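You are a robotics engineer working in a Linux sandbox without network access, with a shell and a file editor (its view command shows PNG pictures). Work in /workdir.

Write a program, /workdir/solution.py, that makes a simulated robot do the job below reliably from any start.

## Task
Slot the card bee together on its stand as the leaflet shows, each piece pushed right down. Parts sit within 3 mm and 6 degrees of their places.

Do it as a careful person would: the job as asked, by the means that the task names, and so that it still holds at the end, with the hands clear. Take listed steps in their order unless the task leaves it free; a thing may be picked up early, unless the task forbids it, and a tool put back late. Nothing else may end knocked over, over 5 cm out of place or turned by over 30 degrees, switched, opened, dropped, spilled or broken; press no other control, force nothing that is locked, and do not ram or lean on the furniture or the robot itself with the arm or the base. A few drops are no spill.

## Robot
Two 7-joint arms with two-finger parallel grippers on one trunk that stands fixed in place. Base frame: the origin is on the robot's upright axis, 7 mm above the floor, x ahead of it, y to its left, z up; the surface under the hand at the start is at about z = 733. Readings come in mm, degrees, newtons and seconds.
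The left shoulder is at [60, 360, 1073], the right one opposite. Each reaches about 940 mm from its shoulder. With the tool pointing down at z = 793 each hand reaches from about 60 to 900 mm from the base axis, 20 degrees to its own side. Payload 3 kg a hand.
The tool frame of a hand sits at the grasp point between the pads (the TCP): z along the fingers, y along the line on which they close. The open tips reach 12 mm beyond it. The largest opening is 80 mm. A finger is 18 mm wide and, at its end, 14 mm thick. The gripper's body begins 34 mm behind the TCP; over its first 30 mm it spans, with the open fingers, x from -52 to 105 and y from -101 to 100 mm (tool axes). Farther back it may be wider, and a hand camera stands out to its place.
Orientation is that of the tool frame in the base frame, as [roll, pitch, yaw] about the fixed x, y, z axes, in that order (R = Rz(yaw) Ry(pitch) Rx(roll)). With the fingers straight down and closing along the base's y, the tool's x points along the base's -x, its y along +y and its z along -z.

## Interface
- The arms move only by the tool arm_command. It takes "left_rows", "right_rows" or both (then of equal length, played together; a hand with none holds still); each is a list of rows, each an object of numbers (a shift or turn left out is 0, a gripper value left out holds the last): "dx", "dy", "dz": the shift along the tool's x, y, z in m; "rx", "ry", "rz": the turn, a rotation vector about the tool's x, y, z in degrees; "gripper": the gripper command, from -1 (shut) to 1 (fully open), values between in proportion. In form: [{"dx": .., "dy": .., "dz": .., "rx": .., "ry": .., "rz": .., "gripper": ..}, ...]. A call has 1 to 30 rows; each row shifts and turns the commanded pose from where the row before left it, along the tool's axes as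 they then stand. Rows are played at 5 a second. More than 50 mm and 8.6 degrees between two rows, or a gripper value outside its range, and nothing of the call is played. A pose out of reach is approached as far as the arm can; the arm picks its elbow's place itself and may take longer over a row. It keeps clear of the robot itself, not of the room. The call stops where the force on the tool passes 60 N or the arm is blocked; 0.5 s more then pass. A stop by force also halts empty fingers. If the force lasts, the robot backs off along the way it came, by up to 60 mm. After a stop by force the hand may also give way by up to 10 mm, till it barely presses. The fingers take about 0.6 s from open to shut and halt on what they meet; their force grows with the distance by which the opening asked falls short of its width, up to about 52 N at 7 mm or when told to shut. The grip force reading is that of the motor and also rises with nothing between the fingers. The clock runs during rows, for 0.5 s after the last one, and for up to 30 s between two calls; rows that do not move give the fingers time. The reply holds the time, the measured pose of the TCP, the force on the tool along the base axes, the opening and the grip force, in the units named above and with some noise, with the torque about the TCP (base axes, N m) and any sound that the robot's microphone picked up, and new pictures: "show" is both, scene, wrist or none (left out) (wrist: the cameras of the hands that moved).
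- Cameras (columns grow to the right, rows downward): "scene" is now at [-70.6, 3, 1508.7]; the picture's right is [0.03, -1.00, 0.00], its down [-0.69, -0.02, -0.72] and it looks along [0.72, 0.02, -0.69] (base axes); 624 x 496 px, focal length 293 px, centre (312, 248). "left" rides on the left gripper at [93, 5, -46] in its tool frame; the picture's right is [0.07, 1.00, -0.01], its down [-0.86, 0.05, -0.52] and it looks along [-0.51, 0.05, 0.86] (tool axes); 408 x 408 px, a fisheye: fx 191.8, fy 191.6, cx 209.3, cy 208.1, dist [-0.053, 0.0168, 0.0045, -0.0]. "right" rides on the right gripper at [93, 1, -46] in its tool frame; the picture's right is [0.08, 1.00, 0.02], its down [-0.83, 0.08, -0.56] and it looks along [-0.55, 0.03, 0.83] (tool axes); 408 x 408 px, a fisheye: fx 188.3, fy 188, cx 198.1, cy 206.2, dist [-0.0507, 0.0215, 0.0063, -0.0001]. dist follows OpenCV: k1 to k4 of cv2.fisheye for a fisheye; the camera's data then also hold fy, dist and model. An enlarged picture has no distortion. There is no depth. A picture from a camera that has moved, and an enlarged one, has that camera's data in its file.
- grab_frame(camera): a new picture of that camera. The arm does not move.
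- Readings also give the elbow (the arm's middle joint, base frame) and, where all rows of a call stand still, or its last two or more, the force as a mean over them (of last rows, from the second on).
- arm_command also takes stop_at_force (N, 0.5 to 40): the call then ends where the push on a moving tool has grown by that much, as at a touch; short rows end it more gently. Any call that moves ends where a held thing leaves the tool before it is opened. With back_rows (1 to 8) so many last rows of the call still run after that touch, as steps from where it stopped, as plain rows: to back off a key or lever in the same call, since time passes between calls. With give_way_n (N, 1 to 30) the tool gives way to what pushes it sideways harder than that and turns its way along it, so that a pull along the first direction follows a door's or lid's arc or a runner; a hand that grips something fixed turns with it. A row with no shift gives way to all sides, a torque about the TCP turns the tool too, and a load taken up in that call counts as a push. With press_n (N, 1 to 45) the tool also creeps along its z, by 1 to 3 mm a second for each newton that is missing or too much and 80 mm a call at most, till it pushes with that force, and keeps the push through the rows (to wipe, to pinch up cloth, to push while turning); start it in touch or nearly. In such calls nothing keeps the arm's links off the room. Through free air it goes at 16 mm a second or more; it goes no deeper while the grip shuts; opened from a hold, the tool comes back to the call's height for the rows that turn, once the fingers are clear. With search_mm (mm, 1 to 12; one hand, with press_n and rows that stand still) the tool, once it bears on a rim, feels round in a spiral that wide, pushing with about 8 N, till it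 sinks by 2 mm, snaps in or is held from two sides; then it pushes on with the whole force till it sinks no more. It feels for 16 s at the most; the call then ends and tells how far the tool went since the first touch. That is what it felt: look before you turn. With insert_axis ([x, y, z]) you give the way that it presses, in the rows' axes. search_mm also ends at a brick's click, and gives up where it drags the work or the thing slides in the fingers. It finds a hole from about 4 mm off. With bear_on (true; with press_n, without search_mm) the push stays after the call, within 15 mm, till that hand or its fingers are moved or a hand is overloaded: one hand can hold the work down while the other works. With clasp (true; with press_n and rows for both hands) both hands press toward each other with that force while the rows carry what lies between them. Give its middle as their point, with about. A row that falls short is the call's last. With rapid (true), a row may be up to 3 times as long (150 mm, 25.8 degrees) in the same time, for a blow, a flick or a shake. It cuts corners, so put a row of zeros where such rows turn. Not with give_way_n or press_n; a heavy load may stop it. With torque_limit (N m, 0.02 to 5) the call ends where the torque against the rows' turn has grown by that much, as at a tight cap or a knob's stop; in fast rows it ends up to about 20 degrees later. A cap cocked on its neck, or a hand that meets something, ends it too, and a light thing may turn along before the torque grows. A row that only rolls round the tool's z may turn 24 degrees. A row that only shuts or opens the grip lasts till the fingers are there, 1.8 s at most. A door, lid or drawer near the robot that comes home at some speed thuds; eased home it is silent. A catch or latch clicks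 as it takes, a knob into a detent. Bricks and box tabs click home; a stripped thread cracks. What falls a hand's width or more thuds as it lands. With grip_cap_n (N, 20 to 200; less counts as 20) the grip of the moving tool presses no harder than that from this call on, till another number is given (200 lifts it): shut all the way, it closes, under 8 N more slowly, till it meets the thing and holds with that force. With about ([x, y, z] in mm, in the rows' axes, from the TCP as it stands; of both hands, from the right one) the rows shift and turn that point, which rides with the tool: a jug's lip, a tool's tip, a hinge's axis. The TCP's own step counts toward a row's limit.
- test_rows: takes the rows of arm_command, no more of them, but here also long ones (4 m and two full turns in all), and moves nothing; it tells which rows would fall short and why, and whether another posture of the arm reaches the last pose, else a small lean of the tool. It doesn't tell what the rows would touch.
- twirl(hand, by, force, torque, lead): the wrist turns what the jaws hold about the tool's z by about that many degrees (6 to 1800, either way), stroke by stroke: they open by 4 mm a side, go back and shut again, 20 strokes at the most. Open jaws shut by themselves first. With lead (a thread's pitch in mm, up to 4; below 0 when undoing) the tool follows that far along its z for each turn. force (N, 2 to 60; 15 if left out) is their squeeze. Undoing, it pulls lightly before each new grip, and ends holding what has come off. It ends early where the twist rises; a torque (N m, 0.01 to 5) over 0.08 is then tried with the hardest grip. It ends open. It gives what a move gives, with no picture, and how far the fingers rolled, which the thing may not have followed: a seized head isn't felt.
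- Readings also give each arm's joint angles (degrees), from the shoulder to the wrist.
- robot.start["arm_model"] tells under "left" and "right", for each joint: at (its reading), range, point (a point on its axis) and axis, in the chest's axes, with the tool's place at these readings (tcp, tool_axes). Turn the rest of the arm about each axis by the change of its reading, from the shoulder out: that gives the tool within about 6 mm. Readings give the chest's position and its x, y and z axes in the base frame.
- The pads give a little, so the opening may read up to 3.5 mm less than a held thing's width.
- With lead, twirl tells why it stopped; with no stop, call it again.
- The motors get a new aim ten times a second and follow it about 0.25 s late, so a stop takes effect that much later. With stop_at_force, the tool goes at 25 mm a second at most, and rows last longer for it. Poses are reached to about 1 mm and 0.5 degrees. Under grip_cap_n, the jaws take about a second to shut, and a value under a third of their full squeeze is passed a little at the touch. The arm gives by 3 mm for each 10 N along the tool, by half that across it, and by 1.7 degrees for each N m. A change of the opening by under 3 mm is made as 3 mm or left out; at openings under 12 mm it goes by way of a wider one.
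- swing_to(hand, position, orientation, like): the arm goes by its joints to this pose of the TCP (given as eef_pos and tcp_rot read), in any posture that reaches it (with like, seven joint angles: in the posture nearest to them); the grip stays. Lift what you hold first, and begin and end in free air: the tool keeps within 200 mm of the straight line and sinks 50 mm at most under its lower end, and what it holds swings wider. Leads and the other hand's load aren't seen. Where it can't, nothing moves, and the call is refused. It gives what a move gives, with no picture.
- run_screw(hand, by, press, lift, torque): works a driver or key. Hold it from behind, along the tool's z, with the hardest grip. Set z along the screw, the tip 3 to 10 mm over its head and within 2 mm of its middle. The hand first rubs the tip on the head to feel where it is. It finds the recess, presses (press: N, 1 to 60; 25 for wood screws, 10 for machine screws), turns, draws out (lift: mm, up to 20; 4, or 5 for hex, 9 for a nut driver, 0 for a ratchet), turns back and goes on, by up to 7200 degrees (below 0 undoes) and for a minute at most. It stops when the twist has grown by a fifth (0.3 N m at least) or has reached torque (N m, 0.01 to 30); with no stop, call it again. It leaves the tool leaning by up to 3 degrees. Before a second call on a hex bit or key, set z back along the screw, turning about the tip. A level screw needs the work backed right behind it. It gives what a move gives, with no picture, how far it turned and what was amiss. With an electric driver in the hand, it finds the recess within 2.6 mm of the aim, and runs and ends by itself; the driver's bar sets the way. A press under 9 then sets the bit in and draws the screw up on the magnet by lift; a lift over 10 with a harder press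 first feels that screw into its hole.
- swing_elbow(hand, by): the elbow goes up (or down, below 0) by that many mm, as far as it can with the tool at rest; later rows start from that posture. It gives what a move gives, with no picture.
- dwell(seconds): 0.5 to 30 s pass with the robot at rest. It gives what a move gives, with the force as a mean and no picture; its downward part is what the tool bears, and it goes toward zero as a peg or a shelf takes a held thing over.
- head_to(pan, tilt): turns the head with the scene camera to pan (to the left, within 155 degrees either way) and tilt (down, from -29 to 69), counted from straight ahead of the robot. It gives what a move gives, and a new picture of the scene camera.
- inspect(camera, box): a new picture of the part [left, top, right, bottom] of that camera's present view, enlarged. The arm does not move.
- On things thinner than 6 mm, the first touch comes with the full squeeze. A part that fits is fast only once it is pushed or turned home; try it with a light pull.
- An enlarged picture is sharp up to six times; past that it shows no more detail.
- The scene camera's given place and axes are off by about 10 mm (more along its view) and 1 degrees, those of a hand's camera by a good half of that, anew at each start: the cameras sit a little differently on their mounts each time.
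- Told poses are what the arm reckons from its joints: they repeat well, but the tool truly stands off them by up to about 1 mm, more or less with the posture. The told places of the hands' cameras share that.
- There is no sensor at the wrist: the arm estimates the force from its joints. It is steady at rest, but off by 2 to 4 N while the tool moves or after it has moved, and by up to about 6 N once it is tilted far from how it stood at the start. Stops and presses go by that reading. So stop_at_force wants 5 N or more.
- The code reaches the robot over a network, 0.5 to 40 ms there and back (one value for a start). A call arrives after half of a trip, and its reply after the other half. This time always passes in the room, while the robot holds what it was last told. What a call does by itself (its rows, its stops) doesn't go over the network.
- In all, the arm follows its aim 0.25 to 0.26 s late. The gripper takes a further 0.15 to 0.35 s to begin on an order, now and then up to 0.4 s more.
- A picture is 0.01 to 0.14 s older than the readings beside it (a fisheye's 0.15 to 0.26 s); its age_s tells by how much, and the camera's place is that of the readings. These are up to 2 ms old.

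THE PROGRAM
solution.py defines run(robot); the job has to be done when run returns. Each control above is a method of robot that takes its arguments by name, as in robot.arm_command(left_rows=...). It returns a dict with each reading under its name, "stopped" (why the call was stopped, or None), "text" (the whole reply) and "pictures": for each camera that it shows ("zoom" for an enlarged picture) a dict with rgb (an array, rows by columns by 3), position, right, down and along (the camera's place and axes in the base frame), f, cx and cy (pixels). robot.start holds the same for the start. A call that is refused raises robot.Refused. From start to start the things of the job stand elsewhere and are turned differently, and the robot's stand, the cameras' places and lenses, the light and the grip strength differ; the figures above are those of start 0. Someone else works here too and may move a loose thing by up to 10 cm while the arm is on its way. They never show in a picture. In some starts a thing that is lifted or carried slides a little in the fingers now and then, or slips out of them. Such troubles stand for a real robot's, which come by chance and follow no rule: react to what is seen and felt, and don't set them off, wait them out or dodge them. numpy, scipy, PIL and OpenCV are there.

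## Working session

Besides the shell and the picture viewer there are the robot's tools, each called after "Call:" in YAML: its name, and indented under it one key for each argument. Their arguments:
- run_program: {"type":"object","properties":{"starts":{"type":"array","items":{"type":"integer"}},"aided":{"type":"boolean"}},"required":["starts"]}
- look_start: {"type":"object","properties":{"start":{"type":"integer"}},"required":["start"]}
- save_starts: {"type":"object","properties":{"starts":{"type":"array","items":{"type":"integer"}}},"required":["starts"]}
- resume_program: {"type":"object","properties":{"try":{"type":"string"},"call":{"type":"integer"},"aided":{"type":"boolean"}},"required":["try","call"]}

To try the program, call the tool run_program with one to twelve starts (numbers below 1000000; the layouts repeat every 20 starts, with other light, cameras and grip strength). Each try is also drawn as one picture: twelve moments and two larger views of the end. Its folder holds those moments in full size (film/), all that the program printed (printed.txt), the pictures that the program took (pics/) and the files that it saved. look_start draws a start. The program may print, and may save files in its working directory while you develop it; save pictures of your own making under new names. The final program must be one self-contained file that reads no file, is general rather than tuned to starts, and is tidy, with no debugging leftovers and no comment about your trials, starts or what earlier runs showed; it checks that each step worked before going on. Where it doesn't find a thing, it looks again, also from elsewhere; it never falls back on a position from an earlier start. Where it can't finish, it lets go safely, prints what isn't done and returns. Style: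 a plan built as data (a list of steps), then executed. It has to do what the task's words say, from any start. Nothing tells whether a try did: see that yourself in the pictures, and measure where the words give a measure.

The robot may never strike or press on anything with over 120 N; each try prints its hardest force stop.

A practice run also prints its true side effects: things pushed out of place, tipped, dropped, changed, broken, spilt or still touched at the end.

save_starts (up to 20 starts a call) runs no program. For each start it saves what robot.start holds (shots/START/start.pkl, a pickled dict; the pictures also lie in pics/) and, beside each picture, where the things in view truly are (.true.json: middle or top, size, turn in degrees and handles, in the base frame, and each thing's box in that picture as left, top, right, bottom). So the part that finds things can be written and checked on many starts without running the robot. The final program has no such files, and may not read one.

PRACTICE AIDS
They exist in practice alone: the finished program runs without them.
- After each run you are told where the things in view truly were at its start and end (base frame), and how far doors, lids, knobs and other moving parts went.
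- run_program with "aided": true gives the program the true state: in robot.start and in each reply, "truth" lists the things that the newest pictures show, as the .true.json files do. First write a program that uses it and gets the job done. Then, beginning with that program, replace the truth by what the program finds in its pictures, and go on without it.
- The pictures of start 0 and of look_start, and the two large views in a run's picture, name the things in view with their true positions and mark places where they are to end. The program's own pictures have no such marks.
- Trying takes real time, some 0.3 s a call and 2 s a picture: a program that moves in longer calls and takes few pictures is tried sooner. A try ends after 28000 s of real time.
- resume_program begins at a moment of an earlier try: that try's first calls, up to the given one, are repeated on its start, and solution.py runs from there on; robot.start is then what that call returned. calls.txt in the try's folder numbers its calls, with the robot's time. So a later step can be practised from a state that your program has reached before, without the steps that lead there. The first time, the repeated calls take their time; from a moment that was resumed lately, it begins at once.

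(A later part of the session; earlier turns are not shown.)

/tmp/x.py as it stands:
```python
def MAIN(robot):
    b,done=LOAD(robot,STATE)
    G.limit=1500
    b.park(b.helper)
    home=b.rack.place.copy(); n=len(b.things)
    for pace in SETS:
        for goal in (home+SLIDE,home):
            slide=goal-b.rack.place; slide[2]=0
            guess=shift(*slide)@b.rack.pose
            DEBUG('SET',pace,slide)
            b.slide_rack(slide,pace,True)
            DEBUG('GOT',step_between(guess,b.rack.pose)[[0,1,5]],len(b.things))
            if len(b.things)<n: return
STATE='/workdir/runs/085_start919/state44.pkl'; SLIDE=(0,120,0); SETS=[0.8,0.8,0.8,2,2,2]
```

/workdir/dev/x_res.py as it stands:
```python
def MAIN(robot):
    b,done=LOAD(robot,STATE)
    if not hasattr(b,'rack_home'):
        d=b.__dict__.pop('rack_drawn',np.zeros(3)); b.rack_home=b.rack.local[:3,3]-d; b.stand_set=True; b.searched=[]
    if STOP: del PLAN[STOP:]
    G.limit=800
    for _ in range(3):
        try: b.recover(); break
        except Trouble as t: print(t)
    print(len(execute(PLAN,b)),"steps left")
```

```bash
cd /workdir && cat src/d_scene.py
```

```text
# ---------------------------------------------------------------------------- keeping track of the work

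ON_TABLE = np.array([1, 1, 0, 0, 0, 0.5])
IN_PLANE = np.array([1, 0, 1, 0, 1.5, 0])
ANYHOW = np.array([1, 1, 1, 2.5, 2.5, 2.5])
PLAY = np.array([0.4, 0.4, 0.4, 1.0, 1.0, 2.0])
ARM_ERROR = np.array([0.7, 0.7, 0.7, 0, 0, 0])
MOUNT_ERROR = np.array([4, 4, 6, 0.4, 0.4, 0.4])
SEEN, SURE = 0.5, 0.7
PAD_GIVE = 0.9


def along_table(part):
    """ON_TABLE in the axes of a part, whichever of them is upright."""
    upright = np.abs(part.pose[2, :3])
    return np.r_[1 - upright, upright / 2]


def table_poses(xs, ys, headings):
    x, y, heading = np.array(list(itertools.product(xs, ys, headings)), float).T
    return poses_from(np.c_[x, y, np.zeros((len(x), 3)), heading])


def scatter(pose, ranges, count):
    """Poses spread evenly round a pose, by up to so much along and about its axes."""
    return pose @ poses_from(np.random.default_rng(1).uniform(-1, 1, (count, 6)) * ranges)


def fares(spots, toll):
    """The cost of going straight from each spot to each other one; `toll` prices each mm by its place."""
    return 20 + norm(spots[:, None] - spots) * toll(np.linspace(spots[:, None], spots[None], 16)).mean(axis=0)


class Workshop:
    """The robot's cameras and its picture of where everything is."""

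    def __init__(self, robot):
        self.robot = robot
        self.arm, self.helper = self.arms = Arm(robot, "left"), Arm(robot, "right")
        self.cameras = {owner: Camera() for owner in (*self.arms, None)}
        self.scene_lens = robot.start["pictures"]["scene"]
        self.size = Size()
        self.table = Frame(local=shift(z=738))
        self.slab = Part(SLAB, parent=self.table)
        self.rack, self.stand = (Part(shape, self.size, self.table) for shape in (RACK, STAND))
        self.pieces = [Part(shape, self.size, self.rack) for shape, *_ in STOCK]
        self.things, self.searched, self.failed_grips = [], [], []
        self.rack_home = None
        self.swerves = itertools.cycle((0, 25, -25, 12, -12))
        self.variety = np.random.default_rng(0)

    def with_things(self, parts):
        return self.things + [part for part in parts if part not in self.things]

    def others(self, part):
        return [thing for thing in self.things if not thing.rides_on(part)]

    def riders(self, part):
        return [thing for thing in self.things if thing.rides_on(part)]

    @property
    def held(self):
        return next((piece for piece in self.pieces if piece.parent is self.arm.tool), None)

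    @property
    def bay(self):
        """The working arm's free place on the table: the left corner, or for the right arm the middle."""
        along = -150 if self.arm.side > 0 else self.slab.inside((400, 100, 0))[1]
        return self.slab.outside((140 if self.arm.side > 0 else 90, along, 0))

    # -- looking

    def look(self, arm, target, radius):
        """An enlarged picture of what lies within `radius` of the target; without an arm, from the head."""
        if arm and arm.swaying:
            arm.play([{}])
        lens = arm.lens if arm else self.scene_lens
        pose = (arm.tool.pose @ arm.camera_in_tool if arm else camera_pose(lens)) @ self.cameras[arm].mount.local
        local = moved(np.linalg.inv(pose), target)
        extent = np.array(lens["rgb"].shape[1::-1])
        half = extent * np.clip(lens["f"] * np.arctan(radius / norm(local)) / extent[1], 1 / 12, 0.3)
        centre = np.clip(pixels_of(lens, local), half, extent - half)
        box = np.rint(np.r_[centre - half, centre + half]).astype(int).tolist()
        picture = self.robot.inspect(camera=arm.name if arm else "scene", box=box)["pictures"]["zoom"]
        hands = [part for one in self.arms for part in one.parts if one is not arm or part.shape is FINGER]
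        return View(picture, self.cameras[arm], hands, self.things, self.table_spots())

    def table_spots(self):
        spots = (self.table.pose @ table_poses(range(250, 850, 10), range(-600, 800, 10), [0]))[:, :3, 3]
        return spots[self.inland(spots) > 10]

    def travel(self, arm, pose):
        """Takes a hand to a pose, over the top of everything."""
        height = max(self.table.place[2] + 235, min(arm.tool.place[2], pose[2, 3]))
        up, over = (shift(z=max(0, height - end[2, 3])) @ end for end in (arm.tool.pose, pose))
        if arm.move(up, over):
            arm.straighten(over)
        if norm(arm.tool.place - over[:3, 3]) > 25:
            raise Trouble(f"the {arm.name} arm did not get to its aim")
        arm.go(over, pose)

    def park(self, arm):
        """Takes a hand out of the way; one that may hold something stays over the table."""
        laden = arm is self.arm and arm.opening < 60
        pose = pointing_down(self.bay + 235 * UP if laden else (500, 620 * arm.side, 1000), 180)
        if np.abs(step_between(arm.tool.pose, pose)).max() > 10:
            self.travel(arm, pose)

    def park_both(self):
        self.park(self.helper)
        self.park(self.arm)

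    def touch_down(self, arm, pose):
        """Lowers the finger tips gently through a pose; returns how far above it they met something, or None."""
        arm.go(pose @ shift(z=-30), shift(z=10) @ pose, pace=15)
        untouched = arm.move(shift(z=-9) @ pose, pace=0.8, stop_at_force=6)
        return None if untouched else arm.tool.place[2] - pose[2, 3]

    def lookout(self, arm, target, heading, distance, slope=1.4, lean=0):
        """The tool pose from which the hand's camera looks down on the target from `heading`."""
        eye = target + distance * unit(towards(heading) + slope * UP)
        return pointing_down(eye, heading) @ turn("y", lean) @ shift(*-arm.camera_in_tool[:3, 3])

    def look_from(self, arm, target, heading, distance, radius):
        self.travel(arm, self.lookout(arm, target, heading, distance))
        return self.look(arm, target, radius)

    def look_round(self, target, radius):
        """Views of a place from the head, and from two sides by the nearer hand."""
        arm = self.helper if self.held else min(self.arms, key=lambda arm: arm.distance_to(target))
        headings = [heading for heading in range(60, 301, 10) if arm.reaches(self.lookout(arm, target, heading, 320))]
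        views, middle = [self.look(None, target, radius)], 180 + next(self.swerves)
        for wish in (middle + 40 * arm.side, middle - 40 * arm.side)[:len(headings)]:
            views.append(self.look_from(arm, target, min(headings, key=lambda one: abs(one - wish)), 320, radius))
        self.park(arm)
        return views

    # -- fitting

    def fit(self, parts, views, free, reach, tries=200):
        fit(list(itertools.product(parts, views)), free, self.with_things(parts), reach, tries)

    def belief(self, part, views):
        """From 0 to 1: how well the views bear out the part's edges and colours, and if it can rest so."""
        things = self.with_things([part])
        belief = agreement(part, views, things) * min(1.0, colour_share(part, views, things) / 0.75)
        if part in self.pieces and part.parent is self.table and (part.shape is not BODY or part.pose[2, 2] < 0.9):
            gap = self.clearance(part.skin, [np.eye(4)], self.others(part) + [self.slab])[0]
            middle_plane = part.outside(part.shape.skin * (1, 0, 1))
            shared = sum((thing.distance(middle_plane) < 0).mean() for thing in self.others(part))
            belief *= np.interp(gap, (-7, -2.5, 4, 10), (0.3, 1, 1, 0.7)) * np.interp(shared, (0.3, 0.6), (1, 0.4))
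        return belief

    def try_poses(self, part, views, poses, spread, tries=400):
        """Fits the part from each pose and keeps the best result; returns the belief in it."""
        results = []
        for pose in poses:
            part.put(pose, part.parent)
            self.fit([part], views, {part: np.multiply(spread, 0.6)}, 1.5 * max(spread[:3]), tries)
            results.append((self.belief(part, views), part.local))
        belief, part.local = max(results, key=lambda result: result[0])
        return belief

    def evidence_for(self, part, views):
        return [Evidence(view, part, self.others(part) + [self.slab] * (part in self.pieces)) for view in views]

    def find(self, part, views, guesses, spread, count=3):
        """Leaves the part where it is or puts it near a guess, as the views bear out best; returns the belief in it."""
        poses = search(part, self.evidence_for(part, views), guesses, spread, count)
        return self.try_poses(part, views, [part.pose, *poses], spread)

    def find_turn(self, piece, views, spread):
        """Tries a disc every way round in its plane, since only its slots and its flat tell."""
        angles = range(0, 360, 15) if piece.shape in (LARGE_DISC, YELLOW_DISC, SMALL_DISC) else (0, -12, 12)
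        poses = [piece.pose @ turn("y", angle) for angle in angles]
        self.try_poses(piece, views, poses, spread + (0, 0, 0, 0, 5, 0), 40)
        return self.try_poses(piece, views, [piece.pose], spread)

    # -- the first survey

    def sight_pads(self, arm):
        """Learns how a hand's camera sits from its pictures of the finger pads."""
        mount, sights, results = self.cameras[arm].mount, [], []
        for opening, aims in ((12, [0]), (80, [-45, 45])):
            arm.grip(opening)
            arm.play([{}])
            pads = [Part(PAD, local=finger.pose) for finger in arm.parts[:2]]
            for aim in moved(arm.tool.pose, [(4, y, 0) for y in aims]):
                view = self.look(arm, aim, 27)
                view.hands = pads
                sights += [(pad, view) for pad in pads if norm(pad.middle - aim) < 27]
        for guess in itertools.product((-5, 5), range(-14, 15, 4), (-14, 0, 14)):
            mount.local = shift(*guess)
            for share in (0.7, 0.3):
                fit(sights, {mount: share * MOUNT_ERROR}, [], 12 * share, 100)
            results.append((np.mean([agreement(pad, [view], []) for pad, view in sights]), mount.local))
        merit, mount.local = max(results, key=lambda result: result[0])
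        DEBUG('pads', arm.name, step_between(np.eye(4), mount.local), sorted(round(r[0], 2) for r in results)[::-1][:24:3])
        if merit < 0.35:
            raise Trouble(f"the {arm.name} hand's camera does not make out its fingers")
        return sights

    def spot_rack_and_stand(self):
        """Finds both roughly, in one wide picture of the table."""
        view = self.look(None, moved(self.table.pose, (620, -40, 0)), 480)
        for part, headings in ((self.rack, range(-140, -39, 10)), (self.stand, range(-170, 0, 20))):
            guesses = self.table.pose @ table_poses(range(420, 880, 15), range(-520, 520, 15), headings)
            part.put(search(part, self.evidence_for(part, [view]), guesses, 10 * ON_TABLE, 1)[0], self.table)
            if colour_share(part, [view], self.things) < 0.4:
                raise Trouble(f"the {part.shape.name} was not found")
            self.things.append(part)
        if self.stand.pose[1, 0] > 0:  # the stand is the same from both ends; the tail goes right, as in the leaflet
            self.stand.local = self.stand.local @ turn("z", 180)
        return view

    def measure_stand(self, views):
        """Fits the stand, and with it the table's height and the size of the kit."""
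        guesses = scatter(self.stand.pose, (50, 40, 16, 0, 0, 15), 20000)
        evidence = [Evidence(view, self.stand, []) for view in views]
        pose = search(self.stand, evidence, guesses, (4, 4, 4, 0, 0, 3), 1)[0]
        self.table.local = shift(z=pose[2, 3])
        self.stand.put(pose, self.table)
        for share in (1.0, 0.3):
            self.fit([self.stand], views, {self.stand: 3 * share * ON_TABLE, self.table: (0, 0, 4 * share, 0, 0, 0),
                                           self.size: 0.05 * share, **{view.stance: 2 * ARM_ERROR for view in views}},
                     12 * share, 2000)
        if self.belief(self.stand, views) < SEEN:
            raise Trouble("the stand was not found")

    def align_scene_camera(self, wide, views, spotted):
        """Learns how the scene camera sits from the rack and the stand, which the hands have measured."""
        mount = self.cameras[None].mount
        error = (self.rack.place + self.stand.place) / 2 - spotted
        mount.local = mount.local @ shift(*error @ wide.pose[:3, :3])
        self.fit([self.rack, self.stand], [wide], {mount: (6, 6, 25, 0, 0, 1.2)}, 30, 3000)
        self.fit([self.rack, self.stand], views, {mount: (10, 10, 10, 0.6, 0.6, 0.6)}, 10, 300)

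    def find_standing(self, piece, views):
        """Fits a piece that stands upright in or beside its holder; returns the belief in it."""
        shape, x, y, _, across = STOCK[self.pieces.index(piece)]
        foot = shape.skin[shape.skin[:, 2] < shape.low[2] + 1].mean(axis=0)
        holder = self.rack.pose @ shift(*np.multiply((x, y, 8), self.size.value)) @ turn("z", 90 * across)
        guesses = holder @ table_poses((-7, 7), (-13, -8, 0, 8, 13), (-9, 9)) @ shift(*-foot * self.size.value)
        self.try_poses(piece, views, guesses, (6, 4, 0.5, 1, 1, 8), 200)
        return self.try_poses(piece, views, [piece.pose], (2.5, 2.5, 0.5, 2, 1, 4))

    def find_table_edge(self, view, ends, inward, slides, turns=(0,)):
        """Slides the table's outline till the line between `ends` lies where the top first gives way."""
        steps = np.array([[*np.multiply(inward, slide), 0, 0, angle] for slide in slides for angle in turns])
        poses, line = self.slab.pose @ poses_from(steps), np.linspace(*ends, 40)

        def merits(poses):
            inner, outer = (swept(poses, line + np.multiply(inward, offset)) for offset in (3, -3))
            seen = view.shows(outer.reshape(-1, 3), self.things + view.hands).reshape(len(poses), -1)
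            inner, outer = view.pixels(inner), view.pixels(outer)
            change = norm(np.log((sample(view.image, inner) + 1) / (sample(view.image, outer) + 1)))
            return (np.minimum(change, 0.12) * seen * (view.colour_at(TABLE, inner) > 0.45)).sum(1) / (seen.sum(1) + 4)

        merit = batchwise(merits, poses, 500)
        plain = merit > 0.75 * merit.max()
        depth = steps[:, :3] @ inward
        self.slab.put(poses[np.argmax(merit * (depth > depth[plain].max() - 6))], self.table)

    def find_table(self, front_view, side_view):
        self.slab.local = np.eye(4)
        self.find_table_edge(front_view, ((0, -250, 0), (0, 250, 0)), (1, 0, 0), range(150, 480, 2),
                             np.arange(-15, 15, 0.25))
        self.find_table_edge(side_view, ((20, 0, 0), (600, 0, 0)), (0, -1, 0), range(-1000, -400, 2))

    def fit_all(self, sights, hand_views, height_spread):
        """Fits the things, their size and the cameras' mounts together."""
        for view in hand_views:
            view.stance.local = np.eye(4)
        fit(sights, {self.table: (0, 0, height_spread, 0, 0, 0), self.size: 0.01,
                     **{thing: (1, 1, 1, 1, 0.5, 1) if thing in self.pieces else ON_TABLE for thing in self.things},
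                     **{camera.mount: MOUNT_ERROR / 2 for camera in self.cameras.values()},
                     **{view.stance: ARM_ERROR for view in hand_views}}, self.things, 4, 1)

    def feel_table(self):
        """Measures the table's height by a light touch near the rack."""
        spots = self.table_spots()
        spots = spots[(self.inland(spots) > 50) & (self.off_work(spots) > 130) & (self.arm.distance_to(spots) > 350)]
        if len(spots):
            pose = pressing(spots[np.argmin(norm(spots - self.rack.outside((-80, -120, 0))))], 180, 0)
            self.travel(self.arm, pose @ shift(z=-100))
            height = self.touch_down(self.arm, pose)
            DEBUG('felt', height)
            if height is not None:
                self.table.local = shift(z=height + PAD_GIVE) @ self.table.local

    def survey(self):
        """Finds the table, the rack, the stand and the pieces, and learns how the cameras sit."""
        left, right = self.arms
        self.things, self.size.value, swerve = [], 1.0, next(self.swerves)
        self.cameras = {owner: Camera() for owner in self.cameras}
        self.slab.local = shift(390, 600)
        self.park_both()
        self.scene_lens = self.robot.head_to(pan=0, tilt=48)["pictures"]["scene"]
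        wide = self.spot_rack_and_stand()
        spotted = (self.rack.place + self.stand.place) / 2
        rack_aim, stand_aim = self.rack.place + 30 * UP, self.stand.place + 15 * UP
        scene_views = [self.look(None, rack_aim, 170), self.look(None, stand_aim, 100)]
        table_views = [self.look(None, moved(self.table.pose, aim), 260) for aim in ((320, 0, 0), (560, 720, 0))]
        pad_sights = self.sight_pads(left) + self.sight_pads(right)
        rack_views = [self.look_from(left, rack_aim, 145 + swerve / 2, 350, 210)]
        self.park(left)
        rack_views.append(self.look_from(right, rack_aim, 220 + swerve / 2, 350, 210))
        stand_views = [self.look_from(right, stand_aim, heading + swerve, 310, 115) for heading in (170, 255)]

        self.measure_stand(stand_views)
        self.find(self.rack, rack_views, scatter(self.rack.pose, (60, 60, 0, 0, 0, 60), 20000), 6 * ON_TABLE, 2)
        self.fit([self.rack], rack_views, {self.rack: 2 * ON_TABLE, self.size: 0.01,
                                           **{view.stance: 2 * ARM_ERROR for view in rack_views}}, 6, 500)
        self.align_scene_camera(wide, scene_views, spotted)
        rack_views.append(scene_views[0])
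        for piece in self.pieces:
            if self.find_standing(piece, rack_views) > SEEN:
                self.things.append(piece)
        stock = self.things[2:]
        hand_views = rack_views[:2] + stand_views
        sights = [*pad_sights, *itertools.product([self.rack, self.stand], hand_views + scene_views),
                  *itertools.product(stock, rack_views)]
        self.fit_all(sights, hand_views, 2)
        self.find_table(*table_views)
        self.feel_table()
        self.fit_all(sights, hand_views, 0)
        DEBUG('survey', [round(self.belief(t, rack_views), 2) for t in self.things], views=table_views, extra=[self.slab])
        sights = [*itertools.product([self.rack], rack_views),
                  *itertools.product([self.stand], stand_views + scene_views[1:])]
        if min(self.belief(part, [view]) for part, view in sights) < 0.45:
            raise Trouble("the views of the rack and the stand do not agree")
        self.things = [thing for thing in self.things if thing not in stock or self.belief(thing, rack_views) > SEEN]
        self.rack_home = self.rack.local[:3, 3]
        for camera in self.cameras.values():
            camera.tint_range = (0.03, 0.06, 0.7)

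    # -- finding things again

    def lose(self, piece):
        piece.put(piece.pose, self.table)
        self.things.remove(piece)

    def refind(self, base):
        """Finds the rack or the stand again, and checks which pieces are still in place on it."""
        riders, radius = self.riders(base), norm(base.shape.high) + 35
        view = self.look(None, base.place + 30 * UP, radius + 110)
        self.fit(riders, [view], {base: 4 * ON_TABLE}, 12, 600)
        if self.belief(base, [view]) < SURE:
            self.find(base, [view], scatter(base.pose, (140, 140, 0, 0, 0, 60), 20000), 8 * ON_TABLE, 2)
        views = self.look_round(base.place + 40 * UP, radius)
        self.fit(riders, views, {base: 3 * ON_TABLE, **{view.stance: 2 * ARM_ERROR for view in views}}, 8, 600)
        pieces = [piece for piece in riders if piece is not base]
        poses = {piece: piece.pose for piece in pieces if piece.parent is base}
        self.fit([base], views, {base: 2 * ON_TABLE}, 6, 300)
        if self.belief(base, views) < SEEN:
            raise Trouble(f"the {base.shape.name} was not found again")
        for piece, pose in poses.items():
            piece.put(pose, base)
        if pieces:
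            self.fit(pieces, views, {piece: PLAY for piece in pieces}, 2, 1)
        for piece in pieces:
            if self.belief(piece, views) < SURE and self.riders(piece) == [piece]:
                self.fit([piece], views, {piece: 3 * PLAY}, 6, 400)
        DEBUG('refind', base.shape.name, base.place, [round(self.belief(t, views), 2) for t in riders], views=views)
        for piece in [piece for piece in pieces if self.belief(piece, views) < (0.4 if base is self.stand else 0.62)]:
            self.lose(piece)
        return views

    def whereabouts(self, piece, views):
        """The places within reach where a lost piece may be, the likeliest first."""
        grid = moved(self.table.pose, np.moveaxis(np.mgrid[200:900:8, -800:900:8, 3:160:8], 0, -1))
        traces = traces_in(self.evidence_for(piece, views), grid)
        odds = gaussian_filter(traces, (1.5, 1.5, 0.7)) - gaussian_filter(traces, (6, 6, 0.7))
        odds *= (self.inland(grid) > 0) & (np.minimum(*(arm.distance_to(grid) for arm in self.arms)) < REACH + 20)
        odds *= (grid[..., 2] < self.table.place[2] + 80) | (self.off_bee(grid) < 10)
        odds /= 1 + norm((grid - piece.middle)[..., :2]) / 300
        for place in self.searched:
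            odds[norm(grid - place) < 50] /= 2
        while odds.max() > 0:
            place = grid[np.unravel_index(np.argmax(odds), odds.shape)]
            DEBUG('odds', place, round(odds.max(), 3))
            yield place
            odds[norm(grid - place) < 70] = 0

    def pin_down(self, piece, views, place):
        """Fits a piece that is somewhere about a place, however it lies; returns the belief in it."""
        radius, evidence = piece.shape.radius, self.evidence_for(piece, views)
        grid = scatter(shift(*place), (radius, radius, 50, 0, 0, 0), 60000)[:, :3, 3]
        weights = traces_in(evidence, grid) ** 2 + 1e-12
        centre = shift(*np.average(grid, 0, weights))
        middles = np.vstack([scatter(centre, (span, span, 8, 0, 0, 0), 12000) for span in (6, radius / 2)])
        spun = scatter(np.eye(4), (0, 0, 0, 0, 0, 180), 3000)
        turned = scatter(np.eye(4), (0, 0, 0, 150, 150, 150), 18000)
        turns = np.vstack([turned[::2], spun @ turn("x", 90), spun @ turn("x", -90), turned[1::2]])
        anyhow = np.vstack([middles @ turns, middles @ turns[::-1]])
        sunk = scatter(shift(z=-40), (10, 10, 40, 0, 0, 0), 5000) @ scatter(piece.pose, (0, 0, 0, 12, 12, 12), 5000)
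        guesses = np.vstack([sunk, anyhow @ shift(*-piece.shape.middle * self.size.value)])
        if self.find(piece, views, guesses, 4 * ANYHOW, 5) < SURE:
            self.try_poses(piece, views, [piece.pose, *shortlist(piece, evidence, guesses, 30)], 6 * ANYHOW, 200)
        return self.find_turn(piece, views, 2 * ANYHOW)

    def lay_flat(self, piece):
        """Puts the model of a piece flat on the table."""
        level = about(piece.middle, turn_onto(piece.upper_normal, UP))
        piece.put(shift(z=self.table.place[2] + CARD / 2 - piece.middle[2]) @ level @ piece.pose, self.table)

    def seek(self, piece, views):
        """Looks for a lost piece: closely, where its colour shows in the views given and where it was last."""
        piece.put(piece.pose, self.table)
        last, below = piece.local, np.r_[piece.middle[:2], self.table.place[2] + 20]
        places = list(itertools.islice(self.whereabouts(piece, views), 3))
        if all(norm(place - below) > 50 for place in places):
            places.insert(1, below)
        for place in places:
            close = self.look_round(place, piece.shape.radius + 55)
            self.fit(self.things, close, {view.stance: 2 * ARM_ERROR for view in close}, 5)
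            belief = max(self.pin_down(piece, close, place), self.belief(piece, close[-2:]))
            DEBUG('seek', piece.shape.name, place, piece.middle, piece.upper_normal.round(2).tolist(), belief, views=close, extra=[piece])
            if belief > 0.6:
                piece.put(piece.pose, self.table if self.off_rack(piece.middle) > 0 else self.rack)
                if piece.skin[:, 2].max() < self.table.place[2] + 7.5:
                    self.lay_flat(piece)
                self.things.append(piece)
                return
            piece.local = last
            self.searched.append(place)

    def take_stock(self):
        """Finds everything again, since a mishap may have moved any of it."""
        self.park_both()
        if self.held:
            self.refind(self.stand)
            return
        self.arm.grip(80)
        self.park(self.arm)
        views = self.refind(self.stand) + self.refind(self.rack)
        for piece in self.pieces:
            if piece.parent is self.table and piece in self.things:
                self.lose(piece)
        lost = [piece for piece in self.pieces if piece not in self.things]
        if lost:
            views += [self.look(None, moved(self.table.pose, (560, y, 0)), 340) for y in (400, -250)]
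            views.append(self.look(self.arm, moved(self.table.pose, (480, 580, 0)), 400))
        for piece in lost:
            self.seek(piece, views)

    # -- room to move

    def clearance(self, points, poses, things, enough=12.0):
        """For each pose, the least distance from the things to the points when these are carried there."""
        least, points = np.full(len(poses), float(enough)), swept(poses, points)
        low, high = points.min(axis=(0, 1)), points.max(axis=(0, 1))
        for thing in things:
            if norm(np.clip(thing.middle, low, high) - thing.middle) > 1.2 * thing.shape.radius + enough:
                continue
            local = thing.inside(points)
            near = ((local > thing.shape.low - enough) & (local < thing.shape.high + enough)).all(axis=-1)
            np.minimum.at(least, np.nonzero(near)[0], thing.shape.distance(local[near]) * thing.size.value)
        return least

    def hand_clearance(self, poses, opening, things):
        first, second, palm = hand_parts(np.eye(4), opening)
        return np.minimum(self.clearance(np.vstack([first.skin, second.skin])[::2], poses, things),
                          self.clearance(palm.skin, poses, things + [self.slab], 16) - 4)

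    def is_clear(self, poses, load, things, needed):
        """At which of the tool poses the hand and the points of its load keep far enough from the things."""
        return ((self.clearance(load, poses, things) > needed)
                & (self.hand_clearance(poses, 2 * CARD, things) > np.maximum(needed - 1.5, 0)))

    def way_through(self, stops, load, things, toll, room):
        """The cheapest clear way from the first tool pose to the last by way of some others, or None.

        `load` holds points that go with the tool, `toll` prices the places that they pass, and
        `room` tells for each distance from the start how far they have to keep from the things."""
        stops = [stops[0], *filter(self.arm.reaches, stops[1:-1]), stops[-1]]

        def is_clear(poses):
            poses = np.array([self.arm.within_reach(pose) for pose in poses])
            return self.is_clear(poses, load, things, room(norm((poses - stops[0])[:, :3, 3])))

        turns = np.array([self.arm.wrist_turn(pose) for pose in stops])
        costs = fares(swept(stops, load).mean(axis=1), toll) + np.abs(turns[:, None] - turns) / 4
        costs[:, ~is_clear(stops)] = 0
        passed = set()
        for _ in range(120):
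            before = dijkstra(costs, indices=0, return_predecessors=True)[1]
            way = [len(stops) - 1]
            while way[0] > 0:
                way.insert(0, before[way[0]])
            if way[0] < 0:
                return None
            for first, last in itertools.pairwise(way):
                if (first, last) in passed or is_clear(self.arm.poses_between(stops[first], stops[last], 7, 4)).all():
                    passed.add((first, last))
                else:
                    costs[first, last] = 0
                    break
            else:
                return [stops[index] for index in way]
        return None

    def off_rack(self, points):
        """How far outside the rack's board the points lie, seen from above."""
        return outward(np.abs(self.rack.inside(points)[..., :2]) - BOARD.high[:2]) * self.size.value

    def off_bee(self, points):
        """How far outside the room taken by the stand and the bee the points lie, seen from above."""
        return outward(np.abs(self.stand.inside(points)[..., :2]) - (103, 45)) * self.size.value

    def off_work(self, points):
        return np.minimum(self.off_rack(points), self.off_bee(points))

    def inland(self, points):
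        """How far inside the table's front and left edges the points lie."""
        return (self.slab.inside(points)[..., :2] * (1, -1)).min(axis=-1)
```

```bash
cd /workdir && ls runs/087_start1103 && head -c 600 runs/087_start1103/calls.txt && ls runs/087_start1103/pics | wc -l && ls dev && cat dev/res.sh dev/mk.sh dev/lg.sh
```

```text
calls.txt
film
film.png
pics
printed.txt
solution.py
1 3.7 s arm_command
2 4.7 s arm_command
3 6.6 s arm_command
4 7.5 s arm_command
5 8.5 s head_to
6 8.6 s inspect
7 10.0 s inspect
8 10.2 s inspect
9 10.4 s inspect
10 10.7 s inspect
11 12.4 s arm_command
12 13.1 s arm_command
13 13.1 s inspect
14 14.8 s arm_command
15 15.5 s arm_command
16 15.5 s inspect
17 15.6 s inspect
18 21.1 s arm_command
19 21.8 s arm_command
20 21.8 s inspect
21 23.4 s arm_command
22 24.1 s arm_command
23 24.1 s inspect
24 24.3 s inspect
25 30.8 s arm_command
26 31.7 s arm_command
27 31.7 s inspect
28 35.1 s arm_command
29 36.7 s arm_command
30 41.5 s arm_command
31 42.4730
aided1.py
base.py
bench_make.py
col_adapt.py
col_fit.py
col_make.py
col_plot.py
ed.py
final.py
harness.py
judge.py
ld.py
lg.sh
lint.py
mk.sh
mont.py
montn.py
r2.py
rect.py
refine.py
replay.py
res.sh
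sizes.py
src_013
src_020
sv.py
t_518.py
t_809.py
t_askew.py
t_back.py
t_cards.py
t_col.py
t_edge.py
t_lay.py
t_lying.py
t_mem.py
t_pad.py
t_pal.py
t_press.py
t_push.py
t_take.py
top.py
truths.py
x_back.py
x_corner.py
x_drag.py
x_inject.py
x_probe.py
x_res.py
x_room.py
x_slide.py
x_t.py
#!/bin/sh
# res.sh RUN CALL [STOP]
cd /workdir; (cat dev/x_res.py; echo "STATE='/workdir/runs/$1/state$2.pkl'; STOP=${3:-0}") > /tmp/x.py; sh dev/mk.sh /tmp/x.py
#!/bin/sh
# dev build: sources + harness + optional test main
cd /workdir && cat src/?_*.py dev/harness.py $@ > solution.py && python -c "import solution"
#!/bin/sh
# brief log: lg.sh RUN [from-call] [to-call]
grep -vE "sight \[|seated|home |take |  bee |route|changed by|straighten|odds|=====.*[^)]$| post " /workdir/runs/$1/log.txt | awk -F'|' -v a=${2:-0} -v b=${3:-99999} '$1>=a && $1<=b' | sed 's/; the commanded pose[^[]*/ /; s/stops so far: [0-9]*, the hardest at//; s/  */ /g; s/\.0,/,/g' | cut -c1-180
```

```bash
cd /workdir && cat dev/harness.py dev/x_res.py dev/ld.py dev/replay.py; cat runs/087_start1103/printed.txt | head -3
```

```text
# ======================= dev harness
import pickle, time, traceback, os, copy
np.set_printoptions(precision=1, suppress=True, linewidth=200, legacy='1.25')
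class G: limit=2200; log=None; b=None; n=0; calls=0; truth={}; t0=time.time(); clock=0
def _draw(view, things, sc):
    im=cv2.resize(view.lens['rgb'],None,fx=sc,fy=sc,interpolation=cv2.INTER_CUBIC)
    for p in things:
        m=match_edges(p,view,things+view.hands,0)
        ok=((np.abs(m.offsets)<np.maximum(1.3,.4*norm(m.gains))[:,None])*m.strengths).max(axis=1,initial=0)>0.2
        for (u,v),o in zip((view.pixels(m.points)+.5)*sc-.5,ok):
            cv2.circle(im,(int(u*16),int(v*16)),8,(0,255,255) if o else (255,0,255),-1,cv2.LINE_AA,4)
    return im
def DEBUG(*a, views=None, extra=()):
    if G.log is None: G.log=open('log.txt','w')
    if views:
        G.n+=1; a+=(f'[d{G.n:03d}]',)
        cv2.imwrite(f'd{G.n:03d}.jpg',np.hstack([_draw(v,G.b.with_things(list(extra)),700/v.extent[1])[:700] for v in views])[...,::-1])
    print(f'{G.calls}|{time.time()-G.t0:.0f}s',*a,file=G.log,flush=True)
def STEP(b,title,done,troubled):
    G.b=b; DEBUG('=====',title,'(recover)'*troubled); b.done_=[PLAN.index(x) for x in done]; SAVE(b)
def LOAD(robot,path):
    b=Builder.__new__(Builder); b.variety=np.random.default_rng(0); b.failed_grips=[]; b.__dict__.update(_U(open(path,'rb')).load()); G.b=b
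    for a in b.arms: a.play([{}])
    b.done={PLAN[i] for i in b.done_}
    return b,b.done
class _P(pickle.Pickler):
    def persistent_id(s,o):
        if isinstance(o,Spy): return 'robot'
        if isinstance(o,(Shape,type)):
            for k,v in globals().items():
                if v is o and k!='Rotation': return k
class _U(pickle.Unpickler):
    def persistent_load(s,k): return G.robot if k=='robot' else PLAN[k][-1] if isinstance(k,int) else globals()[k]
def SAVE(b):
    d={k:v for k,v in b.__dict__.items() if k!='done'}
    _P(open(f'state{G.calls}.pkl','wb')).dump(d)
class Spy:
    def __init__(s,r): s.r=r; s.start=r.start; s.Refused=r.Refused
    def __getattr__(s,n):
        def f(**k):
            if G.calls>G.limit: raise SystemError('call limit')
            try: r=getattr(s.r,n)(**k)
            except s.Refused as e: DEBUG('REFUSED',n,e); raise
            finally: G.calls+=1
            x=[l for l in r['text'].split('\n') if not l.startswith(('right_','left_','chest','head','clock')) and 'of its own' not in l and 'stops so far' not in l and l.strip()[-1:]!='N']
            if (r.get('stopped') or 'heard' in r['text'] or 'short by' in r['text']) and n!='test_rows':
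                h='left' if 'left_rows' in k or k.get('hand')=='left' else 'right'
                DEBUG('  !',n,{a:b for a,b in k.items() if 'rows' not in a},' '.join(x)[:300],r.get(h+'_eef_pos'),r.get(h+'_ft_force'),r.get(h+'_grip_width'),*([r.get(h+'_tcp_rot'),r.get(h+'_joint angles')] if 'short by' in r['text'] else []))
            return r
        return f
_run=run
def run(robot):
    G.robot=Spy(robot); G.t0=time.time(); pickle.dump(robot.start,open('start.pkl','wb'))
    try: (MAIN if 'MAIN' in globals() else _run)(G.robot)
    except Exception: print(traceback.format_exc()[-120:]); DEBUG(traceback.format_exc())
    if G.b:
        SAVE(G.b); DEBUG('END k',round(G.b.size.value,3),'z',G.b.table.place[2].round(1),'slab',G.b.slab.place,heading_of(G.b.slab.pose[:,0]).round(1),'cpu',round(time.process_time()))

def TRUE(robot,name,near=None):
    T=robot.grab_frame(camera='scene')['truth']; T=T['things'] if isinstance(T,dict) else T
    T=[t for t in T if name in t['name']]
    t=min(T,key=lambda t:0 if near is None else norm(np.array(t['centre'])-near))
    return np.array([*t['centre'],t['yaw'],t['tilt']],float)
def MAIN(robot):
    b,done=LOAD(robot,STATE)
    if not hasattr(b,'rack_home'):
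        d=b.__dict__.pop('rack_drawn',np.zeros(3)); b.rack_home=b.rack.local[:3,3]-d; b.stand_set=True; b.searched=[]
    if STOP: del PLAN[STOP:]
    G.limit=800
    for _ in range(3):
        try: b.recover(); break
        except Trouble as t: print(t)
    print(len(execute(PLAN,b)),"steps left")
import glob, pickle, sys, time
for f in sorted(glob.glob('/workdir/src/[a-b]_*.py')): exec(compile(open(f).read(), f, 'exec'))
np.set_printoptions(precision=2, suppress=True, linewidth=170)
def tool_pose(r,h):
    T=shift(*r[h+'_eef_pos']); T[:3,:3]=Rotation.from_euler('xyz',r[h+'_tcp_rot'],degrees=True).as_matrix(); return T
def hands_of(r, own):
    o=[]
    for h in ('left','right'):
        T=tool_pose(r,h); w=r[h+'_grip_width']
        o+=[Part(FINGER,local=T@turn('z',a)@shift(y=w/2)) for a in (0,180)]
        if h!=own: o.append(Part(PALM,local=T))
    return o
def draw(view, parts, things, sc=2, hands=True):
    im=cv2.resize(view.lens['rgb'],None,fx=sc,fy=sc,interpolation=cv2.INTER_CUBIC)
    im=np.uint8(255*(im/255.)**0.8)
    for p in parts:
        m=match_edges(p,view,things+(view.hands if hands else []),0)
        ok=((np.abs(m.offsets)<np.maximum(1.3,.4*norm(m.gains))[:,None])*m.strengths).max(axis=1,initial=0)>0.2
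        for (u,v),o in zip((view.pixels(m.points)+.5)*sc-.5,ok):
            cv2.circle(im,(int(u*16),int(v*16)),12,(0,255,255) if o else (255,0,255),-1,cv2.LINE_AA,4)
    return im
def show(ims, cols, name='m'):
    h=max(i.shape[0] for i in ims); w=max(i.shape[1] for i in ims)
    W=np.zeros((h*((len(ims)+cols-1)//cols),w*cols,3),np.uint8)
    for k,i in enumerate(ims): W[k//cols*h:k//cols*h+i.shape[0],k%cols*w:k%cols*w+i.shape[1]]=i
    cv2.imwrite(f'/workdir/pics/{name}.png',W[...,::-1])
"""offline: kinematic fake robot that hands out a run's zoom pictures in order"""
import sys, glob, json, pickle, os
sys.path.insert(0,'/workdir')
import solution as S
from solution import *
class Fake:
    class Refused(Exception): pass
    def __init__(s, run, first=0, arms=None):
        n=int(run.split('start')[1].split('_')[0]); s.dir=f'/workdir/runs/{run}/pics'
        f=f'/workdir/shots/{n}/start.pkl'
        s.start=pickle.load(open(f if os.path.exists(f) else f'/workdir/runs/{run}/start.pkl','rb'))
        s.r={k:v for k,v in s.start.items() if k!='pictures'}
        s.T={h:shift(*s.r[h+'_eef_pos'])@turn('xyz',s.r[h+'_tcp_rot']) for h in ('left','right')}
        s.seek(first)
    def seek(s,first):
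        n=sum('inspect' in l for l in open(s.dir+'/../calls.txt').readlines()[:max(first-1,0)])
        s.files=sorted(glob.glob(s.dir+'/*_zoom.png'),key=lambda f:int(os.path.basename(f).split('_')[0]))[n:]
    def pic(s,f):
        d=json.load(open(f[:-3]+'json')); d['rgb']=cv2.imread(f)[...,::-1].copy(); return d
    def reply(s,**k):
        for h,T in s.T.items():
            s.r[h+'_eef_pos']=T[:3,3].tolist(); s.r[h+'_tcp_rot']=Rotation.from_matrix(T[:3,:3]).as_euler('xyz',degrees=True).tolist()
        return dict(s.r,stopped=None,text='',**k)
    def arm_command(s,**k):
        for h in s.T:
            for r in k.get(h+'_rows',[]):
                s.T[h]=s.T[h]@poses_from([r.get(a,0)*m for a,m in zip(('dx','dy','dz','rx','ry','rz'),(1000,1000,1000,1,1,1))])
                if 'gripper' in r: s.r[h+'_grip_width']=max(2.5,(r['gripper']+1)*40)
        return s.reply()
    def test_rows(s,**k): return s.reply()
    def head_to(s,**k): return s.reply(pictures={'scene':s.pic(sorted(glob.glob(s.dir+'/*_scene.png'))[1])})
    def inspect(s,**k): return s.reply(pictures={'zoom':s.pic(s.files.pop(0))})
def state(run,call):
    f=Fake(run,call+1); S.G.robot=S.Spy(f); S.G.calls=call
    class U(S._U):
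        def find_class(s,m,n):
            return getattr(S,n) if hasattr(S,n) and not m.startswith(('numpy','itertools','builtins')) else super().find_class(m,n)
    b=Builder.__new__(Builder); b.__dict__.update(Builder(S.G.robot).__dict__); b.__dict__.update(U(open(f'/workdir/runs/{run}/state{call}.pkl','rb')).load()); S.G.b=b
    for a in b.arms: f.T[a.name]=a.tool.pose; f.r[a.name+'_grip_width']=a.opening; f.r[a.name+'_elbow']=a.elbow
    return b,f
os.makedirs('/workdir/tmp',exist_ok=True); os.chdir('/workdir/tmp'); S.G.log=sys.stdout
rear yellow disc: the left arm was stopped on its way
rear yellow disc: the right arm was stopped on its way
rear yellow disc: the right arm was stopped on its way
```

```bash
cd /workdir && ls runs/087_start1103/pics | grep png | tr '\n' ' ' | sed 's/.png//g; s/_zoom//g' | cut -c1-2500; echo; cat runs/087_start1103/pics/$(ls runs/087_start1103/pics | grep json | sed -n 80p); cat dev/montn.py
```

```text
000_left 000_right 000_scene 006_scene 007 008 009 010 011 014 018 019 023 026 027 031 038 042 047 065 076 080 086 090 097 1000 1003 1006 1009 100 1010 1011 1012 1016 1021 1027 102 1038 1042 1043 1046 1049 1052 1053 1057 105 1060 1063 1064 1065 1066 1070 1074 1079 107 1091 1095 1096 1099 1102 1105 1106 1110 1113 1116 1117 1118 1119 1123 1127 1132 1142 1146 1147 1150 1153 1157 1158 1161 1164 1167 1168 1169 1170 1174 1178 1183 118 1193 1197 1198 119 1202 1205 1208 1209 1212 1215 1218 1219 1220 1221 1225 1231 1236 1247 1251 1252 1255 1258 125 1261 1262 1266 1269 1272 1273 1274 1275 1279 1283 1288 128 1299 1304 1305 1308 1311 1314 1315 1319 1322 1325 1326 1327 1328 1332 1336 1341 1352 1356 1357 1360 1363 1366 1367 1371 1374 1377 1378 1379 1380 1384 1389 1394 139 1404 143 145 148 150 165 166 172 176 186 190 192 195 197 213 214 220 223 229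 243 244 247 250 253 254 258 261 264 265 266 267 272 277 283 301 302 305 308 311 312 316 319 322 323 324 325 330 334 345 365 366 369 372 375 376 379 382 386 387 388 389 393 397 408 425 426 429 433 436 437 440 443 446 447 448 449 453 458 470 487 488 491 494 497 498 501 504 507 509 510 511 516 520 525 536 553 554 557 560 563 564 567 571 574 575 576 577 581 585 591 601 617 618 621 624 627 628 631 634 637 638 639 640 645 649 654 664 680 681 684 687 690 691 694 697 700 701 702 703 707 713 718 729 747 748 751 754 757 758 762 765 768 769 770 771 775 779 791 812 813 816 819 822 823 826 829 832 833 834 835 840 844 855 879 880 883 886 889 890 893 896 899 900 901 902 906 910 921 938 939 942 945 948 949 952 955 958 959 960 961 966 970 975 985 989 990 993 996 999 

{"position": [577.4, 382.1, 1031.9], "right": [0.9312, 0.3561, -0.0787], "down": [0.348, -0.8027, 0.4844], "along": [0.1093, -0.4784, -0.8713], "f": 241.3, "cx": 185.8, "cy": 151.0, "age_s": 0.164}import sys
from PIL import Image, ImageDraw
out, run, cols, h = sys.argv[1], sys.argv[2], int(sys.argv[3]), int(sys.argv[4])
ims=[]
for n in sys.argv[5:]:
    i=Image.open(f'/workdir/runs/{run}/pics/{int(n):03d}_zoom.png').convert('RGB')
    s=min(i.size); i=i.crop(((i.width-s)//2,(i.height-s)//2,(i.width+s)//2,(i.height+s)//2)).resize((h,h),Image.LANCZOS)
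    d=ImageDraw.Draw(i); d.rectangle((0,0,34,12),fill='black'); d.text((2,0),n,fill='white'); ims.append(i)
W=Image.new('RGB',(cols*h,((len(ims)+cols-1)//cols)*h))
for k,i in enumerate(ims): W.paste(i,((k%cols)*h,(k//cols)*h))
W.save(out)
```

```bash
cd /workdir && python dev/montn.py pics/m1.png 087_start1103 5 300 220 223 229 267 272 277 283 325 330 334 345 389 393 397 408 1328 1332 1336 1341 1394 && sed -n 215,345p runs/087_start1103/calls.txt | awk '{printf "%s:%s:%s ", $1,$2,substr($4,1,4)}'
```

```text
215:305.9:arm_ 216:306.9:arm_ 217:306.9:insp 218:309.7:arm_ 219:310.6:arm_ 220:310.6:insp 221:313.5:arm_ 222:314.4:arm_ 223:315.2:insp 224:315.7:insp 225:319.6:arm_ 226:321.2:arm_ 227:321.2:insp 228:324.3:arm_ 229:325.2:arm_ 230:325.2:insp 231:328.6:arm_ 232:330.3:arm_ 233:331.4:insp 234:331.6:insp 235:331.9:insp 236:334.4:insp 237:338.7:arm_ 238:339.6:arm_ 239:340.3:arm_ 240:340.3:insp 241:343.1:arm_ 242:345.7:swin 243:346.6:arm_ 244:347.3:arm_ 245:347.4:insp 246:351.0:arm_ 247:351.9:arm_ 248:361.6:arm_ 249:362.5:arm_ 250:362.5:insp 251:365.5:arm_ 252:366.4:arm_ 253:392.7:arm_ 254:396.7:arm_ 255:398.2:arm_ 256:400.3:arm_ 257:404.7:arm_ 258:407.1:arm_ 259:408.2:arm_ 260:409.7:arm_ 261:414.6:arm_ 262:415.5:arm_ 263:416.8:arm_ 264:419.1:arm_ 265:420.7:arm_ 266:420.8:insp 267:421.1:insp 268:424.9:arm_ 269:425.8:arm_ 270:425.8:insp 271:428.9:arm_ 272:429.8:arm_ 273:429.8:insp 274:433.6:arm_ 275:435.2:arm_ 276:436.0:insp 277:436.5:insp 278:440.1:arm_ 279:441.0:arm_ 280:441.0:insp 281:444.0:arm_ 282:445.0:arm_ 283:445.0:insp 284:448.4:arm_ 285:450.0:arm_ 286:451.1:insp 287:451.4:insp 288:451.7:insp 289:454.2:insp 290:459.3:arm_ 291:460.9:arm_ 292:461.6:arm_ 293:461.7:insp 294:464.5:arm_ 295:465.4:arm_ 296:466.1:arm_ 297:466.1:insp 298:469.8:arm_ 299:470.7:arm_ 300:477.1:test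 301:477.1:test 302:477.1:test 303:477.1:test 304:480.2:arm_ 305:482.3:swin 306:483.6:arm_ 307:484.3:arm_ 308:484.3:insp 309:517.6:arm_ 310:518.6:arm_ 311:550.1:arm_ 312:556.0:arm_ 313:557.9:swin 314:559.4:arm_ 315:561.3:arm_ 316:565.9:arm_ 317:568.6:arm_ 318:569.7:arm_ 319:571.4:arm_ 320:577.7:arm_ 321:578.6:arm_ 322:580.1:arm_ 323:582.4:arm_ 324:584.1:arm_ 325:584.1:insp 326:584.5:insp 327:589.2:arm_ 328:590.1:arm_ 329:590.1:insp 330:593.7:arm_ 331:594.6:arm_ 332:594.6:insp 333:597.9:arm_ 334:598.8:arm_ 335:599.5:insp 336:600.0:insp 337:603.5:arm_ 338:604.4:arm_ 339:604.4:insp 340:607.3:arm_ 341:608.2:arm_ 342:608.2:insp 343:611.1:arm_ 344:612.0:arm_ 345:613.1:insp 
```

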